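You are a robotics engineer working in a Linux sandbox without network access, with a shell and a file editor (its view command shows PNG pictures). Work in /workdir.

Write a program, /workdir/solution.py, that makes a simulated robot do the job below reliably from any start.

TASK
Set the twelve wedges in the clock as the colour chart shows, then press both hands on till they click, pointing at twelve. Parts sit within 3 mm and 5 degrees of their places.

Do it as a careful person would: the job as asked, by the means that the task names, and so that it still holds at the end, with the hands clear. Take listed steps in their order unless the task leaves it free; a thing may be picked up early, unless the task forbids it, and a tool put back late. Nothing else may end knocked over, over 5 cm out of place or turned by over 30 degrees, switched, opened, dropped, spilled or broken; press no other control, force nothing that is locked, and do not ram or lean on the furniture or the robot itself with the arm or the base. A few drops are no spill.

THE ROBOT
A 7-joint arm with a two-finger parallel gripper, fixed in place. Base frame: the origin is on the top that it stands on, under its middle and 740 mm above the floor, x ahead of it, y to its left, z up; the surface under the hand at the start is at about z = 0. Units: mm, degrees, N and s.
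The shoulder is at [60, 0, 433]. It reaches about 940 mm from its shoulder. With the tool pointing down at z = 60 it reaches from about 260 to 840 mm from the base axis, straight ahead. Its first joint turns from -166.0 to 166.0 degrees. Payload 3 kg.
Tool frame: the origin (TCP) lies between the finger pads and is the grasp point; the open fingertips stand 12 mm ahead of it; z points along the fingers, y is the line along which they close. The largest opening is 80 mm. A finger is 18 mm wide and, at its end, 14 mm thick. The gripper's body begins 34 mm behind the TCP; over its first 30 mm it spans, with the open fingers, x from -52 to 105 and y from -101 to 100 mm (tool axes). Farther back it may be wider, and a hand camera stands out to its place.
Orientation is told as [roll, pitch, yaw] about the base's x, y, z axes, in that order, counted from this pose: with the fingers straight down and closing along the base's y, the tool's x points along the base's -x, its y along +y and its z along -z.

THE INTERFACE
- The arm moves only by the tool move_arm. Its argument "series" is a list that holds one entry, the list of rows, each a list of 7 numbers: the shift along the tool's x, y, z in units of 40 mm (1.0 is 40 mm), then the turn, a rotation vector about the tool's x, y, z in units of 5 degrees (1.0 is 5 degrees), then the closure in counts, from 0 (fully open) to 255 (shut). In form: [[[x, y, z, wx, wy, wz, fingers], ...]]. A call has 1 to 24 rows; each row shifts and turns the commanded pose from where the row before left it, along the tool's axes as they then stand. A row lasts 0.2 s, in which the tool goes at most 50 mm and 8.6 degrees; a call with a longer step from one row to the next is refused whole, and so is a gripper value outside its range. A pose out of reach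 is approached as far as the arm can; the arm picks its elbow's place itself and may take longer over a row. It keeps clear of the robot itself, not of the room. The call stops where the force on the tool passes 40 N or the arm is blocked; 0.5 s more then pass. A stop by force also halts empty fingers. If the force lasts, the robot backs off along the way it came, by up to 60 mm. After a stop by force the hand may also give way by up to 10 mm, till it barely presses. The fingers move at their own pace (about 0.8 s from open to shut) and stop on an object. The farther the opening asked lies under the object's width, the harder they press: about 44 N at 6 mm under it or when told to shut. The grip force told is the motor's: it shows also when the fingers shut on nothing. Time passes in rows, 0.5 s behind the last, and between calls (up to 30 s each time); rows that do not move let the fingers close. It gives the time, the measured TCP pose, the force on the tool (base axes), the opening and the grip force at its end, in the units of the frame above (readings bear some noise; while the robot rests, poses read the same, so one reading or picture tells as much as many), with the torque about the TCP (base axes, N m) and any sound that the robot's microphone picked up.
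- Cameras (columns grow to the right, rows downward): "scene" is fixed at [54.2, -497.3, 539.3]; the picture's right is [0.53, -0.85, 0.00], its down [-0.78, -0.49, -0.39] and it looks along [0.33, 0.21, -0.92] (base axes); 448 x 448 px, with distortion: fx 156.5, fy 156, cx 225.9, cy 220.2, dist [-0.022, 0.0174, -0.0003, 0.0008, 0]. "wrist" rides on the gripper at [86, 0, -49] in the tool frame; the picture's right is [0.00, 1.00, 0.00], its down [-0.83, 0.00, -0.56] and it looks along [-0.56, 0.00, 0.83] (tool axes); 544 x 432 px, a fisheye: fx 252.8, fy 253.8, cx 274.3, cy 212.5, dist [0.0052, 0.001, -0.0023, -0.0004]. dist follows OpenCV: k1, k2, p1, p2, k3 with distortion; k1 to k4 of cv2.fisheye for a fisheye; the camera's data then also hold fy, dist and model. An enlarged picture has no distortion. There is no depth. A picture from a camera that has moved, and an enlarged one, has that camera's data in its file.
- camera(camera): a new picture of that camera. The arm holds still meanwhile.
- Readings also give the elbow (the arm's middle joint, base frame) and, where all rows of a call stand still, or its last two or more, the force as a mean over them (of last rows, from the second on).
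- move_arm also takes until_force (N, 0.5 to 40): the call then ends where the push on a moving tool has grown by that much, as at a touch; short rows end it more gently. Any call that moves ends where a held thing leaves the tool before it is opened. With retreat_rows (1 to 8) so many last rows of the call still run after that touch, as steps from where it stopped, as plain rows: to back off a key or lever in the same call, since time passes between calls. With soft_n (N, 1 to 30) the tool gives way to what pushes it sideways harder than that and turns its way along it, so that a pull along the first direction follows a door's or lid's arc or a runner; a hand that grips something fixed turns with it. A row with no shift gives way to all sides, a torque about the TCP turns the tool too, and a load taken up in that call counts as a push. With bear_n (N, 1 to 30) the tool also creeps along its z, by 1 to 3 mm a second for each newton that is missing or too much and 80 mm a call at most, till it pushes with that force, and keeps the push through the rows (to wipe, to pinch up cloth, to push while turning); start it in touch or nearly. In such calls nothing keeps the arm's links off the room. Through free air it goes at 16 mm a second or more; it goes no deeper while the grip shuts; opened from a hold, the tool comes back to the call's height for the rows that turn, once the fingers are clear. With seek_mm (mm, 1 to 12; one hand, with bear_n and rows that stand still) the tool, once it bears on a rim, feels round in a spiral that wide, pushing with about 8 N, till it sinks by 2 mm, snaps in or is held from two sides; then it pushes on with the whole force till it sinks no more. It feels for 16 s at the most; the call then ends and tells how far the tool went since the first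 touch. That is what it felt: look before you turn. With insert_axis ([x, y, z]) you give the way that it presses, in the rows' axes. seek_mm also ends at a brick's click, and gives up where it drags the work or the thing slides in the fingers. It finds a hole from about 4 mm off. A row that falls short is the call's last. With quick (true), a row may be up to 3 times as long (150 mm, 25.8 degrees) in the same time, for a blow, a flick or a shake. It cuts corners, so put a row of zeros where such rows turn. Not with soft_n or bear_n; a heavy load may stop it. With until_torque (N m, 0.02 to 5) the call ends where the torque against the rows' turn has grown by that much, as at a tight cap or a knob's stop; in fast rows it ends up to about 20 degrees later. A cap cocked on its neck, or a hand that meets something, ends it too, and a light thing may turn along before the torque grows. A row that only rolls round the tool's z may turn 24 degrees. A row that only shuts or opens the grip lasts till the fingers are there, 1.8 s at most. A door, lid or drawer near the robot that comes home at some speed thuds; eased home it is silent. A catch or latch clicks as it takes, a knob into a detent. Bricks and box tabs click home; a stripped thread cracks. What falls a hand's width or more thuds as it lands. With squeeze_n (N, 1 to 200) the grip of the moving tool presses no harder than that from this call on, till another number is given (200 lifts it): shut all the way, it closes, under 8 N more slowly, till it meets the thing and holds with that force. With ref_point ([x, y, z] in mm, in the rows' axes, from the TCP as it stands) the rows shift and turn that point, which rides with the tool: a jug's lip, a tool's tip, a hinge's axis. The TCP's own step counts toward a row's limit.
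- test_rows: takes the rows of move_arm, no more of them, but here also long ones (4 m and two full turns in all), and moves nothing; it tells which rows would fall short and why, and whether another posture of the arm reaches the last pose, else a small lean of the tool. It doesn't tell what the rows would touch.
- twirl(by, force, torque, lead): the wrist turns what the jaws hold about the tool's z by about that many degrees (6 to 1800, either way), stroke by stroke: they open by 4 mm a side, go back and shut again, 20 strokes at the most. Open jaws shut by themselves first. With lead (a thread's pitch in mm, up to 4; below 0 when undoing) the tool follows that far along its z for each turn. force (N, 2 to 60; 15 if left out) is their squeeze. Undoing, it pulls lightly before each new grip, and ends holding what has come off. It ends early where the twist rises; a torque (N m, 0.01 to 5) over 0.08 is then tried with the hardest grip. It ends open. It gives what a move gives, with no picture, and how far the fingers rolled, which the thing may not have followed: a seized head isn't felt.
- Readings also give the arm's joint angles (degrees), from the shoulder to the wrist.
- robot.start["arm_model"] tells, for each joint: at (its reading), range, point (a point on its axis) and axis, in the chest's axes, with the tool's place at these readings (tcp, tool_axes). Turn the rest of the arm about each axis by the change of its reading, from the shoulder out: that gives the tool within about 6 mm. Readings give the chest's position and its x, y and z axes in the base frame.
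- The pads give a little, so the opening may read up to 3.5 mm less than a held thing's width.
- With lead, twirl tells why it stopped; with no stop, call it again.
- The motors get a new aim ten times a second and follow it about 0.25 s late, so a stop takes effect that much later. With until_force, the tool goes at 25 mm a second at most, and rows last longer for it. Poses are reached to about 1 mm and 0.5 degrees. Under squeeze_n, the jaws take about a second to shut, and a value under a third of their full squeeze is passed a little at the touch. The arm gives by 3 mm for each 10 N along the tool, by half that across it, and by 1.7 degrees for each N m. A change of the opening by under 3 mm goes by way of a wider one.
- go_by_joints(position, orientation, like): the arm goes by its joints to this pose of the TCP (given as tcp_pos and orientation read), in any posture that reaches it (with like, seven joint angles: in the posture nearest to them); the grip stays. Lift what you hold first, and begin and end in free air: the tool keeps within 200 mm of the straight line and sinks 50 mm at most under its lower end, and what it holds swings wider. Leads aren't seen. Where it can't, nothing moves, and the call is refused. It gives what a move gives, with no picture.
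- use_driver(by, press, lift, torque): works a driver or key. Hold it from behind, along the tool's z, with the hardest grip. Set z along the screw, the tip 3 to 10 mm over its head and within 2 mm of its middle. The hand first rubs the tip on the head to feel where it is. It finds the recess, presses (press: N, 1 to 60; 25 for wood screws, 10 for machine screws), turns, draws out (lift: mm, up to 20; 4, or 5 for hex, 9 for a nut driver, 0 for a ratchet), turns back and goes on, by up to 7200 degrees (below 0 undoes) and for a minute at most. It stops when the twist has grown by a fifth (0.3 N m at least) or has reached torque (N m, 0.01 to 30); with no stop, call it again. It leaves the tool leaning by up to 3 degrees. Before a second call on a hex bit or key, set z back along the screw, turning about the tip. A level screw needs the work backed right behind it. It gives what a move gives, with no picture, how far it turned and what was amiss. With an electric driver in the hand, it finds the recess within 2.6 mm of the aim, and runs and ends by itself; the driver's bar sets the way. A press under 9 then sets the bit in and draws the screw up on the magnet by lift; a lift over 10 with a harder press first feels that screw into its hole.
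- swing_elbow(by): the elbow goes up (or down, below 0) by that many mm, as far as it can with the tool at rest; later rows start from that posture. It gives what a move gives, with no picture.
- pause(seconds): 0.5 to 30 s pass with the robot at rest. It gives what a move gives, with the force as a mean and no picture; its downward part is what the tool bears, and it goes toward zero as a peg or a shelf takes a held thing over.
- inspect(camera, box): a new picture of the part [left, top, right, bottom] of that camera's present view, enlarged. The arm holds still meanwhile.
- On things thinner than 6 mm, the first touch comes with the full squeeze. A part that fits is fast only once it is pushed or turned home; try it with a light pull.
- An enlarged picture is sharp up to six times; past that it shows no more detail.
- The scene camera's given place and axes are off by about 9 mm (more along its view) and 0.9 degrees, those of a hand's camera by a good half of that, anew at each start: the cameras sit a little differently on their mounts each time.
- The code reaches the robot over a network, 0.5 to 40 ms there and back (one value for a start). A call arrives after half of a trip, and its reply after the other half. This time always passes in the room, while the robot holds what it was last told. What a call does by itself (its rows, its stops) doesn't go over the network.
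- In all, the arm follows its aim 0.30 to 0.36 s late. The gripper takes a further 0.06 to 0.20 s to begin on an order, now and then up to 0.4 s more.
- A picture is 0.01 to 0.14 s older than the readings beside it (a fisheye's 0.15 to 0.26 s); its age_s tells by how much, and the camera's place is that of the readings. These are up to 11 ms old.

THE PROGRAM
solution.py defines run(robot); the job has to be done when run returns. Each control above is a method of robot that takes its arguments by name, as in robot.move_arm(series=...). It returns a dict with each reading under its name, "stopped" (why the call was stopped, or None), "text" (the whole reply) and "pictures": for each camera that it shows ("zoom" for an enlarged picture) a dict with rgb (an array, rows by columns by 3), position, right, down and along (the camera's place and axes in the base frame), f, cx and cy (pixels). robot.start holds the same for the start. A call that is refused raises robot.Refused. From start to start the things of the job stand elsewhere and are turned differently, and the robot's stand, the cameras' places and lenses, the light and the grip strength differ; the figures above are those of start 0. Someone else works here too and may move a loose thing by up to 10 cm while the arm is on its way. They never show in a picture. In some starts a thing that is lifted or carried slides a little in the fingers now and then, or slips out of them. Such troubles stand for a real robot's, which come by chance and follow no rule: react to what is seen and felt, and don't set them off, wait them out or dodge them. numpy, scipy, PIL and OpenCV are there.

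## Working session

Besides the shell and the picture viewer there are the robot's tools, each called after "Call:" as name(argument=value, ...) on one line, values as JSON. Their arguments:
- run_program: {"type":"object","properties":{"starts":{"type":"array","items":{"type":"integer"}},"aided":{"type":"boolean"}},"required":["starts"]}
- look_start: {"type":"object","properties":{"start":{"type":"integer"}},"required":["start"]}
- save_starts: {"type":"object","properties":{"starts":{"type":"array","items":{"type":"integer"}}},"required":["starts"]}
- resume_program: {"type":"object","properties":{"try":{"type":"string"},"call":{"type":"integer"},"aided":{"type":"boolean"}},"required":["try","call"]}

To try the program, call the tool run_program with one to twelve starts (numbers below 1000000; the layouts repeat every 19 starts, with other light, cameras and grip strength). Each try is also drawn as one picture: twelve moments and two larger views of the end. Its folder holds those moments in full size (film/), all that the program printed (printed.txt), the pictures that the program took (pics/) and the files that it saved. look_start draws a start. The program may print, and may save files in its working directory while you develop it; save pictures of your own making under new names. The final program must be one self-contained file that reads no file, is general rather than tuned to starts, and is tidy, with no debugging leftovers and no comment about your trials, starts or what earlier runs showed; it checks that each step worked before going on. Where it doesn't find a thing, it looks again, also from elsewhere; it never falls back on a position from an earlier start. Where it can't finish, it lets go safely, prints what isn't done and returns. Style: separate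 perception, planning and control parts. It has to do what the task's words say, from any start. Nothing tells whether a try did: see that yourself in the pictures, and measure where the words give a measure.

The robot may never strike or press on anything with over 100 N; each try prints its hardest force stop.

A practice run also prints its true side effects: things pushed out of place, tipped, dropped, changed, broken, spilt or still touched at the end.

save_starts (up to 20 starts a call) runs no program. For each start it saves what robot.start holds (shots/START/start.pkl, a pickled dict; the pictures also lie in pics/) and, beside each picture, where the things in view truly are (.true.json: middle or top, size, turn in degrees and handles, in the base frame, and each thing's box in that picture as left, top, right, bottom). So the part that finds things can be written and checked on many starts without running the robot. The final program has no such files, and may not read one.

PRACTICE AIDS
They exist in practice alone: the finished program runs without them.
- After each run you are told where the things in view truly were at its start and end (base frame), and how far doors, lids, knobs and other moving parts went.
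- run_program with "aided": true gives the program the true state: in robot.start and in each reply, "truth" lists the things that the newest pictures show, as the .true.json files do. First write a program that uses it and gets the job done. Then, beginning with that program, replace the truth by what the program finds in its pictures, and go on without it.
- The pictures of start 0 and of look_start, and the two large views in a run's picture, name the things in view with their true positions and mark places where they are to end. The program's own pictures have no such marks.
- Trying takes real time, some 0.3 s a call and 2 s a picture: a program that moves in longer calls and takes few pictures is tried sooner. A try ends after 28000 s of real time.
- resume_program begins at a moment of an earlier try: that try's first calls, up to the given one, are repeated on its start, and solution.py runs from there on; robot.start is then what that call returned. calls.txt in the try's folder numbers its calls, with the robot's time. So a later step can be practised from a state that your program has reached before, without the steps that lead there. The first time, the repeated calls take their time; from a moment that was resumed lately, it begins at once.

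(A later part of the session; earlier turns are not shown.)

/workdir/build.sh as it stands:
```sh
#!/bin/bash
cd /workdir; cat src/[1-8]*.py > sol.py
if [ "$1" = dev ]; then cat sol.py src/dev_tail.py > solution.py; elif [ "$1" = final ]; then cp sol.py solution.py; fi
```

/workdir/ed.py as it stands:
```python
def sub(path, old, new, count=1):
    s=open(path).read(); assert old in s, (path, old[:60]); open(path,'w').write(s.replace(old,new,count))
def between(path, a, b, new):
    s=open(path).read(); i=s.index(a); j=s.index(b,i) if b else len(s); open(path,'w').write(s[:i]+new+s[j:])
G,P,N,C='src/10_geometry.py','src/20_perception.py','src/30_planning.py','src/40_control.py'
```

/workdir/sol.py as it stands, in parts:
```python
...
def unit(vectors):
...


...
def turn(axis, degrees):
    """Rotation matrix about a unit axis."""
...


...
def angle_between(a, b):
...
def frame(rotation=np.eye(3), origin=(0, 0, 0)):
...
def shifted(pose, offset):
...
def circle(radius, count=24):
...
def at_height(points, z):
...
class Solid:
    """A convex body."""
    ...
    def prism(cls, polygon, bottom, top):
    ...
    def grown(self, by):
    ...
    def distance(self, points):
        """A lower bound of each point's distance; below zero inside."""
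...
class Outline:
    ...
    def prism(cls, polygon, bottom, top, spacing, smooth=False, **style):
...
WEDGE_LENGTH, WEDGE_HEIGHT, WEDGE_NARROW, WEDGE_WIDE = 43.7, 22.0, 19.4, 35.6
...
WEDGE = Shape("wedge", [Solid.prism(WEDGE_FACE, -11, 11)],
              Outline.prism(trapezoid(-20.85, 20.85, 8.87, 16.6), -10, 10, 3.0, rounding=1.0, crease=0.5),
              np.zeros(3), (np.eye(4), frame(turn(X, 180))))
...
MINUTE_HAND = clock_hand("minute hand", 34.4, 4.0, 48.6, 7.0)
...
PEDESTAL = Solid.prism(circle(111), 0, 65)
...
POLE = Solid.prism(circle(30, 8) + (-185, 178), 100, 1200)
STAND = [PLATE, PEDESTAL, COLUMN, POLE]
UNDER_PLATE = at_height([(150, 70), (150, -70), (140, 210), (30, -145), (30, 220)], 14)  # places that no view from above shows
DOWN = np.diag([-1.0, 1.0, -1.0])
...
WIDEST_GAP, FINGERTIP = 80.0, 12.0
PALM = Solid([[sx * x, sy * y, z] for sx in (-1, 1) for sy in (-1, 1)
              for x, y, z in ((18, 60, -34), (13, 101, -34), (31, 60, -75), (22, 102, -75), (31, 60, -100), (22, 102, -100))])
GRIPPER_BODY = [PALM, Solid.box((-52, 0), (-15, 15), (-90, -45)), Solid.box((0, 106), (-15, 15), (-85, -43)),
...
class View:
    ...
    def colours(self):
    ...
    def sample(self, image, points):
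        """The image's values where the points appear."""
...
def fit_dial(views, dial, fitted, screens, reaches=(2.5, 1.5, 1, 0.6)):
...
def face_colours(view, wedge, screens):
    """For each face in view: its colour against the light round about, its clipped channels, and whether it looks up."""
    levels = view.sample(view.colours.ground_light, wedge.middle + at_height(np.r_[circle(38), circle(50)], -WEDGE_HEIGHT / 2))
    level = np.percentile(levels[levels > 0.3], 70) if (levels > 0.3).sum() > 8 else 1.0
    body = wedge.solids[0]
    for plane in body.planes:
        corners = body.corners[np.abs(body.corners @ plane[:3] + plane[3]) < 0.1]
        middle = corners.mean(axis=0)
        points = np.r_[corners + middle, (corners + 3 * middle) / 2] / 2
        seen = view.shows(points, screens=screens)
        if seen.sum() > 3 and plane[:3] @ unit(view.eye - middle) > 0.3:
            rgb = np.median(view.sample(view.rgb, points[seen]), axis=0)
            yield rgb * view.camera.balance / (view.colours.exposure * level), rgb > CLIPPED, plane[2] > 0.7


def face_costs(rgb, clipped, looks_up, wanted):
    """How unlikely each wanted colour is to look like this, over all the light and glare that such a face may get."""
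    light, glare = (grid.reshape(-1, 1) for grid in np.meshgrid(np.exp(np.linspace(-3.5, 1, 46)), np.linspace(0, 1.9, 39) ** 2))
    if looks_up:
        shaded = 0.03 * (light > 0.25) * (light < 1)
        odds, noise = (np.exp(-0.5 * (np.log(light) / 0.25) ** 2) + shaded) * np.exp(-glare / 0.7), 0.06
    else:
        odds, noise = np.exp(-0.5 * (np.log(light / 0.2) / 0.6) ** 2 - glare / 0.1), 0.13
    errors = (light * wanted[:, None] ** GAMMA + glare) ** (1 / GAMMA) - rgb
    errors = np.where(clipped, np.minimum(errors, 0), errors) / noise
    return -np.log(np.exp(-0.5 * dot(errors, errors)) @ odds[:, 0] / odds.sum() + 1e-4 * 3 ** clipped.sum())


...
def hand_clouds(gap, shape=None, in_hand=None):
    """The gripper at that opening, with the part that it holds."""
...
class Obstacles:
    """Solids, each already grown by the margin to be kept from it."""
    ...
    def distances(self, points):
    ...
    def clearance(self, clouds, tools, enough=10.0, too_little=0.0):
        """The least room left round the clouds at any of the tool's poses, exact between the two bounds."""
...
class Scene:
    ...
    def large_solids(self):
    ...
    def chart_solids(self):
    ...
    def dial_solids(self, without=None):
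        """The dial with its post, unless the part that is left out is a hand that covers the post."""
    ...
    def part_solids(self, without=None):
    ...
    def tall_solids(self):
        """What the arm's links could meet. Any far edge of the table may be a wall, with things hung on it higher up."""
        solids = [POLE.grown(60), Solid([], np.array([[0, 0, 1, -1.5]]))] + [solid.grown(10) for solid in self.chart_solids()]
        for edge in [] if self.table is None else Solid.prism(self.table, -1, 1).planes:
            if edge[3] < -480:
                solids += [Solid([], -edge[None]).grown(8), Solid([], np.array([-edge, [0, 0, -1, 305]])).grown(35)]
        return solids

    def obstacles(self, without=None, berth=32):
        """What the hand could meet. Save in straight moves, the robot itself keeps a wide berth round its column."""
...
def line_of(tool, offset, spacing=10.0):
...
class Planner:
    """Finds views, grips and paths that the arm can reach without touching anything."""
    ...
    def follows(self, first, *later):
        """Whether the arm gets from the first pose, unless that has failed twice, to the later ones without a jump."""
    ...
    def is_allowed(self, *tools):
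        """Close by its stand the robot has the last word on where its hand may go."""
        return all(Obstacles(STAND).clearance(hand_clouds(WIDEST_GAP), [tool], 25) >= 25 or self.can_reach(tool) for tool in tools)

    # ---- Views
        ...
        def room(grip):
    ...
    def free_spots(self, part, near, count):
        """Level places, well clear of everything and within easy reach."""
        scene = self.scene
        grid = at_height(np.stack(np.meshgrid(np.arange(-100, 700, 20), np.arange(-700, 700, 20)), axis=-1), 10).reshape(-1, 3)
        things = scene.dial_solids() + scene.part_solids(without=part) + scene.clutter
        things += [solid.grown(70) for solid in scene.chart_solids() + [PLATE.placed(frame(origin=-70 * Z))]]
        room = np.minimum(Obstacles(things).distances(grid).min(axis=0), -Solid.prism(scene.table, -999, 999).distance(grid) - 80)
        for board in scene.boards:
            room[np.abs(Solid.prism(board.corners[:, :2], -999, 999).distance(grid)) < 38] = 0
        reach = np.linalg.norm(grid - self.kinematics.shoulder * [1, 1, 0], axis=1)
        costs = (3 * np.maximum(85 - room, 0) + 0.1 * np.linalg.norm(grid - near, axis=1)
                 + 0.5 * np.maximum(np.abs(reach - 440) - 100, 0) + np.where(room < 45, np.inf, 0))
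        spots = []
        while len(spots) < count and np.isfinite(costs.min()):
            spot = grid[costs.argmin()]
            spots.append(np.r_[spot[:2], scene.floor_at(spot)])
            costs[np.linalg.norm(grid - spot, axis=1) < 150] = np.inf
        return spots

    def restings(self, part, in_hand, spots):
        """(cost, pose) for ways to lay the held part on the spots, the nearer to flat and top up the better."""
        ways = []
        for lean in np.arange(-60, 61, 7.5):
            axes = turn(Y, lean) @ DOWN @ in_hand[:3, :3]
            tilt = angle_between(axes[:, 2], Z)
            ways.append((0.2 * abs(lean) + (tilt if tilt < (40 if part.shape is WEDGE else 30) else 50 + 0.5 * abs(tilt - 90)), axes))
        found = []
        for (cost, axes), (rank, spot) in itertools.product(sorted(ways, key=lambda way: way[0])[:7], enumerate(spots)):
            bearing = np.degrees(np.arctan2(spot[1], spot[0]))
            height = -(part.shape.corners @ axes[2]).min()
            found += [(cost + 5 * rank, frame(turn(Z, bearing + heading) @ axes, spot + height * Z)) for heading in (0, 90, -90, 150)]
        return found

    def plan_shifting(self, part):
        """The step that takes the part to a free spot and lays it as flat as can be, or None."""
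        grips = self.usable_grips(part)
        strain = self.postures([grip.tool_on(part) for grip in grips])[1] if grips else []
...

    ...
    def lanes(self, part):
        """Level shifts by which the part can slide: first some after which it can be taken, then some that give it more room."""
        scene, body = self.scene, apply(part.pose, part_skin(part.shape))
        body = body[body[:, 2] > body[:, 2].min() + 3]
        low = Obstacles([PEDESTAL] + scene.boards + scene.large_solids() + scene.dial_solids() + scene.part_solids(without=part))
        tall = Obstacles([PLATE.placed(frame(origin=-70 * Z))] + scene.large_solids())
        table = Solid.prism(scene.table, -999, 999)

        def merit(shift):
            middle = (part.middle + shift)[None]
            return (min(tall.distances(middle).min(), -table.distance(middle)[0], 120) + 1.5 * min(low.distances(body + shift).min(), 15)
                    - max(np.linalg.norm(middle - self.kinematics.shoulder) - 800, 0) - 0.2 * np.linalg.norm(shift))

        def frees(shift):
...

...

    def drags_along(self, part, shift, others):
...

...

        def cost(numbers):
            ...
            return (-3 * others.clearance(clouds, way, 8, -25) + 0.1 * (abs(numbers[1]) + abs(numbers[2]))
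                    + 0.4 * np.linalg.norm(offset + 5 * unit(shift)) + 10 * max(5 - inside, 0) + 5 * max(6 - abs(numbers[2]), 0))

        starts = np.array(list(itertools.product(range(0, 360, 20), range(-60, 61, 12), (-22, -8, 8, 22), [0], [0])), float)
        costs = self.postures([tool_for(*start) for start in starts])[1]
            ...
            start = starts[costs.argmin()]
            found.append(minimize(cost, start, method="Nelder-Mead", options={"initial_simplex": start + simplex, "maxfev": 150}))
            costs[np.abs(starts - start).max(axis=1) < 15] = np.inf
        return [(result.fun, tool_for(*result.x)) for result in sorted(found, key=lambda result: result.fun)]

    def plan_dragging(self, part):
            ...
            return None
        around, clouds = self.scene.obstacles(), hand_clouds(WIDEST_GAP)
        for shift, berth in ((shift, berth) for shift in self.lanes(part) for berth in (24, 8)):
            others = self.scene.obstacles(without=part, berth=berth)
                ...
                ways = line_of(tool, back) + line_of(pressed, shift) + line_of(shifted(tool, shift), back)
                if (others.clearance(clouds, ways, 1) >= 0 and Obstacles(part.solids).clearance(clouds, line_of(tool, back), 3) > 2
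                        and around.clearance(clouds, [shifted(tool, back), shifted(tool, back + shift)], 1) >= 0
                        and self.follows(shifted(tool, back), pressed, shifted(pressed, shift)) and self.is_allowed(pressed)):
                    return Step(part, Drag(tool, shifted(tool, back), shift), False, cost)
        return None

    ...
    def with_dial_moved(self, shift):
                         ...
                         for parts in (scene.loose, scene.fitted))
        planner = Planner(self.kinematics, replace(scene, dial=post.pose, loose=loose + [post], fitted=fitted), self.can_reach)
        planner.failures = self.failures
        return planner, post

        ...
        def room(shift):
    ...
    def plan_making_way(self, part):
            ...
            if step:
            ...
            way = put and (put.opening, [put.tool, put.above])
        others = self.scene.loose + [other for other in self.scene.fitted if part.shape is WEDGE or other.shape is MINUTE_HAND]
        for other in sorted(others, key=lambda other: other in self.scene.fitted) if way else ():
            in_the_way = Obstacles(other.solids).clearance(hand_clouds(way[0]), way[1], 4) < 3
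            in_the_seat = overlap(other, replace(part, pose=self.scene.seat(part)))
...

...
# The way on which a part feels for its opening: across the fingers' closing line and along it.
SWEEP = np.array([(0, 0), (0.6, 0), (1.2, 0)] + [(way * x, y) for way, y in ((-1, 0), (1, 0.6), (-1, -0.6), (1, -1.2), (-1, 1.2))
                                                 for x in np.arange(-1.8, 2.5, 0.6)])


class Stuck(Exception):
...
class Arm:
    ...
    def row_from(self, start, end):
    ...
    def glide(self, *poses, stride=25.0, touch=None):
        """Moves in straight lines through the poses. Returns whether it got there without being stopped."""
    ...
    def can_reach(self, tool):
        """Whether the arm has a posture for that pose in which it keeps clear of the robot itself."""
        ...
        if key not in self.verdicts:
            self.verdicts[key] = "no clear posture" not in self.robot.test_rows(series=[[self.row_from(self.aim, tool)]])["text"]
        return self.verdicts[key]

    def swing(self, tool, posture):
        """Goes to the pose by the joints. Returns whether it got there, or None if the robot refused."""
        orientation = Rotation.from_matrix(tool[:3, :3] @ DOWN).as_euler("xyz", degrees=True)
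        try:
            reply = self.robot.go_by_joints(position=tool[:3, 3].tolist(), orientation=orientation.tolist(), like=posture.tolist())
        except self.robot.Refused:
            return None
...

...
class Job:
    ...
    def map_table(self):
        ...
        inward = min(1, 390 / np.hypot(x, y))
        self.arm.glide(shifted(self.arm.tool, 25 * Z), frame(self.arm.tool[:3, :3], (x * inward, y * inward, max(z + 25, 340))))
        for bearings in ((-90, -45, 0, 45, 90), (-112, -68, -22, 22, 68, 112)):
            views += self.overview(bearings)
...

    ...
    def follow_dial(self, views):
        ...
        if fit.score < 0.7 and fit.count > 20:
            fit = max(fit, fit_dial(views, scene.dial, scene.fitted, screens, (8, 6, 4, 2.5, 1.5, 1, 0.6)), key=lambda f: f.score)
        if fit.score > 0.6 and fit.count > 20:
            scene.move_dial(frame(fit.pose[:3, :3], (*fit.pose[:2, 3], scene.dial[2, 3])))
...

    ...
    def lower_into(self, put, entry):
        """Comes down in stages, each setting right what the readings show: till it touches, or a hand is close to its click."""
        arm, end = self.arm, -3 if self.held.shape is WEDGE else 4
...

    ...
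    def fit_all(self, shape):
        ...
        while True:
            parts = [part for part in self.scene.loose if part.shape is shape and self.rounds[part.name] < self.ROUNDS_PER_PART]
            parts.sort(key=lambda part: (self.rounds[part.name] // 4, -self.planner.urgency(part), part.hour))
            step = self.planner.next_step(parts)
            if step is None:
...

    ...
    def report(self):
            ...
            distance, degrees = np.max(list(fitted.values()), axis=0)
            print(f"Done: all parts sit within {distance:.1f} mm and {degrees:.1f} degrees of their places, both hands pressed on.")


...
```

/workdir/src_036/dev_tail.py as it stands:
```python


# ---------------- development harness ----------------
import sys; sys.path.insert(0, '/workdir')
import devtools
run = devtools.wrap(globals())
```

```bash
cd /workdir && cat > e21.py <<'E'
from ed import *
sub(G,"UNDER_PLATE = at_height([(150, 70), (150, -70), (140, 210), (30, -145), (30, 220)], 14)  # places that no view from above shows",
      "UNDER_PLATE = at_height([(150, 70), (150, -70), (140, 210), (30, -145), (30, 220)], 14)  # hidden from above")
sub(G,"""PALM = Solid([[sx * x, sy * y, z] for sx in (-1, 1) for sy in (-1, 1)
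              for x, y, z in ((18, 60, -34), (13, 101, -34), (31, 60, -75), (22, 102, -75), (31, 60, -100), (22, 102, -100))])""",
"""PALM_CORNERS = (18, 60, -34), (13, 101, -34), (31, 60, -75), (22, 102, -75), (31, 60, -100), (22, 102, -100)
PALM = Solid([[sx * x, sy * y, z] for sx in (-1, 1) for sy in (-1, 1) for x, y, z in PALM_CORNERS])""")
sub(P,"""    levels = view.sample(view.colours.ground_light, wedge.middle + at_height(np.r_[circle(38), circle(50)], -WEDGE_HEIGHT / 2))
""","""    ground = wedge.middle + at_height(np.r_[circle(38), circle(50)], -WEDGE_HEIGHT / 2)
    levels = view.sample(view.colours.ground_light, ground)
""")
sub(P,"""    light, glare = (grid.reshape(-1, 1) for grid in np.meshgrid(np.exp(np.linspace(-3.5, 1, 46)), np.linspace(0, 1.9, 39) ** 2))
""","""    grids = np.meshgrid(np.exp(np.linspace(-3.5, 1, 46)), np.linspace(0, 1.9, 39) ** 2)
    light, glare = (grid.reshape(-1, 1) for grid in grids)
""")
sub(N,"""        solids = [POLE.grown(60), Solid([], np.array([[0, 0, 1, -1.5]]))] + [solid.grown(10) for solid in self.chart_solids()]
""","""        table_top = Solid([], np.array([[0, 0, 1, -1.5]]))
        solids = [POLE.grown(60), table_top] + [solid.grown(10) for solid in self.chart_solids()]
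""")
sub(N,"""        return all(Obstacles(STAND).clearance(hand_clouds(WIDEST_GAP), [tool], 25) >= 25 or self.can_reach(tool) for tool in tools)
""","""        stand, clouds = Obstacles(STAND), hand_clouds(WIDEST_GAP)
        return all(stand.clearance(clouds, [tool], 25) >= 25 or self.can_reach(tool) for tool in tools)
""")
sub(N,"""        scene = self.scene
        grid = at_height(np.stack(np.meshgrid(np.arange(-100, 700, 20), np.arange(-700, 700, 20)), axis=-1), 10).reshape(-1, 3)
""","""        scene, table = self.scene, Solid.prism(self.scene.table, -999, 999)
        grid = at_height([(x, y) for y in range(-700, 700, 20) for x in range(-100, 700, 20)], 10)
""")
sub(N,"-Solid.prism(scene.table, -999, 999).distance(grid) - 80)","-table.distance(grid) - 80)")
between(N,"        ways = []\n        for lean in np.arange(-60, 61, 7.5):","    def plan_shifting(","""        ways, found, steepest = [], [], 40 if part.shape is WEDGE else 30
        for lean in np.arange(-60, 61, 7.5):
            axes = turn(Y, lean) @ DOWN @ in_hand[:3, :3]
            tilt = angle_between(axes[:, 2], Z)
            ways.append((0.2 * abs(lean) + (tilt if tilt < steepest else 50 + 0.5 * abs(tilt - 90)), axes))
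        for (cost, axes), (rank, spot) in itertools.product(sorted(ways, key=lambda way: way[0])[:7], enumerate(spots)):
            bearing, origin = np.degrees(np.arctan2(spot[1], spot[0])), spot - (part.shape.corners @ axes[2]).min() * Z
            found += [(cost + 5 * rank, frame(turn(Z, bearing + heading) @ axes, origin)) for heading in (0, 90, -90, 150)]
        return found

""")
sub(N,"Level shifts by which the part can slide: first some after which it can be taken, then some that give it more room.","Level shifts by which the part can slide: some after which it can be taken, then some that give it more room.")
sub(N,"""        low = Obstacles([PEDESTAL] + scene.boards + scene.large_solids() + scene.dial_solids() + scene.part_solids(without=part))
""","""        things = scene.boards + scene.large_solids() + scene.dial_solids() + scene.part_solids(without=part)
        low = Obstacles([PEDESTAL] + things)
""")
sub(N,"""            return (min(tall.distances(middle).min(), -table.distance(middle)[0], 120) + 1.5 * min(low.distances(body + shift).min(), 15)
""","""            return (min(tall.distances(middle).min(), -table.distance(middle)[0], 120)
                    + 1.5 * min(low.distances(body + shift).min(), 15)
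""")
sub(N,"""                    + 0.4 * np.linalg.norm(offset + 5 * unit(shift)) + 10 * max(5 - inside, 0) + 5 * max(6 - abs(numbers[2]), 0))
""","""                    + 0.4 * np.linalg.norm(offset + 5 * unit(shift)) + 10 * max(5 - inside, 0)
                    + 5 * max(6 - abs(numbers[2]), 0))
""")
sub(N,"""            found.append(minimize(cost, start, method="Nelder-Mead", options={"initial_simplex": start + simplex, "maxfev": 150}))
""","""            options = {"initial_simplex": start + simplex, "maxfev": 150}
            found.append(minimize(cost, start, method="Nelder-Mead", options=options))
""")
sub(N,"""                if (others.clearance(clouds, ways, 1) >= 0 and Obstacles(part.solids).clearance(clouds, line_of(tool, back), 3) > 2
""","""                if (others.clearance(clouds, ways, 1) >= 0 and itself.clearance(clouds, line_of(tool, back), 3) > 2
""")
sub(N,"        around, clouds = self.scene.obstacles(), hand_clouds(WIDEST_GAP)\n","        around, itself, clouds = self.scene.obstacles(), Obstacles(part.solids), hand_clouds(WIDEST_GAP)\n")
sub(N,"""                        and self.follows(shifted(tool, back), pressed, shifted(pressed, shift)) and self.is_allowed(pressed)):
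""","""                        and self.follows(shifted(tool, back), pressed, shifted(pressed, shift))
                        and self.is_allowed(pressed)):
""")
sub(N,"""        planner = Planner(self.kinematics, replace(scene, dial=post.pose, loose=loose + [post], fitted=fitted), self.can_reach)
""","""        later = replace(scene, dial=post.pose, loose=loose + [post], fitted=fitted)
        planner = Planner(self.kinematics, later, self.can_reach)
""")
sub(N,"""        others = self.scene.loose + [other for other in self.scene.fitted if part.shape is WEDGE or other.shape is MINUTE_HAND]
        for other in sorted(others, key=lambda other: other in self.scene.fitted) if way else ():
""","""        removable = [other for other in self.scene.fitted if part.shape is WEDGE or other.shape is MINUTE_HAND]
        for other in self.scene.loose + removable if way else ():
""")
sub(C,"""SWEEP = np.array([(0, 0), (0.6, 0), (1.2, 0)] + [(way * x, y) for way, y in ((-1, 0), (1, 0.6), (-1, -0.6), (1, -1.2), (-1, 1.2))
                                                 for x in np.arange(-1.8, 2.5, 0.6)])
""","""SWEEP = np.array([(0, 0), (0.6, 0), (1.2, 0)]
                 + [(way * x, y) for way, y in ((-1, 0), (1, 0.6), (-1, -0.6), (1, -1.2), (-1, 1.2))
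                    for x in np.arange(-1.8, 2.5, 0.6)])
""")
sub(C,"""            self.verdicts[key] = "no clear posture" not in self.robot.test_rows(series=[[self.row_from(self.aim, tool)]])["text"]
""","""            reply = self.robot.test_rows(series=[[self.row_from(self.aim, tool)]])
            self.verdicts[key] = "no clear posture" not in reply["text"]
""")
sub(C,"""as_euler("xyz", degrees=True)
        try:
            reply = self.robot.go_by_joints(position=tool[:3, 3].tolist(), orientation=orientation.tolist(), like=posture.tolist())
""","""as_euler("xyz", degrees=True).tolist()
        try:
            reply = self.robot.go_by_joints(position=tool[:3, 3].tolist(), orientation=orientation, like=posture.tolist())
""")
sub(C,"""        self.arm.glide(shifted(self.arm.tool, 25 * Z), frame(self.arm.tool[:3, :3], (x * inward, y * inward, max(z + 25, 340))))
""","""        in_free_air = frame(self.arm.tool[:3, :3], (x * inward, y * inward, max(z + 25, 340)))
        self.arm.glide(shifted(self.arm.tool, 25 * Z), in_free_air)
""")
sub(C,"""            fit = max(fit, fit_dial(views, scene.dial, scene.fitted, screens, (8, 6, 4, 2.5, 1.5, 1, 0.6)), key=lambda f: f.score)
""","""            wider = fit_dial(views, scene.dial, scene.fitted, screens, (8, 6, 4, 2.5, 1.5, 1, 0.6))
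            fit = wider if wider.score > fit.score else fit
""")
sub(C,"Comes down in stages, each setting right what the readings show: till it touches, or a hand is close to its click.","Comes down in stages, each set right by the readings: till it touches, or a hand is close to its click.")
sub(C,"""            parts = [part for part in self.scene.loose if part.shape is shape and self.rounds[part.name] < self.ROUNDS_PER_PART]
""","""            parts = [part for part in self.scene.loose
                     if part.shape is shape and self.rounds[part.name] < self.ROUNDS_PER_PART]
""")
sub(C,"""            print(f"Done: all parts sit within {distance:.1f} mm and {degrees:.1f} degrees of their places, both hands pressed on.")""",
"""            print(f"Done: all parts sit within {distance:.1f} mm and {degrees:.1f} degrees of their places, "
                  "both hands pressed on.")""")
E
python e21.py; sleep 300; cat v/bad.log v/bad2.log | cut -c1-250; ./build.sh; awk 'length>125{print FILENAME":"FNR":"length": "$0}' src/[1-4]*.py
```

```text
v/bad_dial_5_0_1.pkl [280. 135.] False 220s 5s[81 30>30] 6s[74 23>23] 1 2 3 4 8 9 10 11 12 haul[l0 [20.  3.] 13s] drag7[l31 [17. 10.]] haul[l0 [10.  1.] 15s] STUCK wedge 7
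v/bad_part_12_3_3.pkl [280. 181.] True 80s drag7[l53 [49. -9.]] drag7[l29 [-20.   3.]] shift7[101 w30 l30 t1 up1.0] 1 3 4 5 6 7 8 9 10 2s[66 0>0] h m
v/bad_part_1_1_1.pkl [246. 288.] True 51s drag7[l56 [ 0. 50.]] shift7[50 w44 l52 t1 up1.0] 7s[74 23>23] 12[39 38>37] 1 2 3 4 5 6 9 10 11s[81 7>8] h m
v/bad_part_5_2_1.pkl [315. 185.] True 53s drag7[l56 [ 73. -61.]] shift7[31 w44 l8 t0 up1.0] 1 2 3 4 7 8 9 10 11 12 h m
```

```bash
cd /workdir && cp -r src src_037 && ./build.sh dev && python -c "import solution" && (timeout 200 python t_plan.py 0 8 | cut -c1-200)
```

```text
0 True 25s 7[46 38>37] 2 3 4 5 6 8 9 10 11 12 1[30 15>15] h m
8 True 57s 6s[56 8>22] 5s[81 30>15] 12[39 38>38] 1 4 7 9 10 11[33 23>22] 8s[58 0>0] 3 2s[61 13>0] shifth[57 w18 l22 t15 up1.0] h m
```

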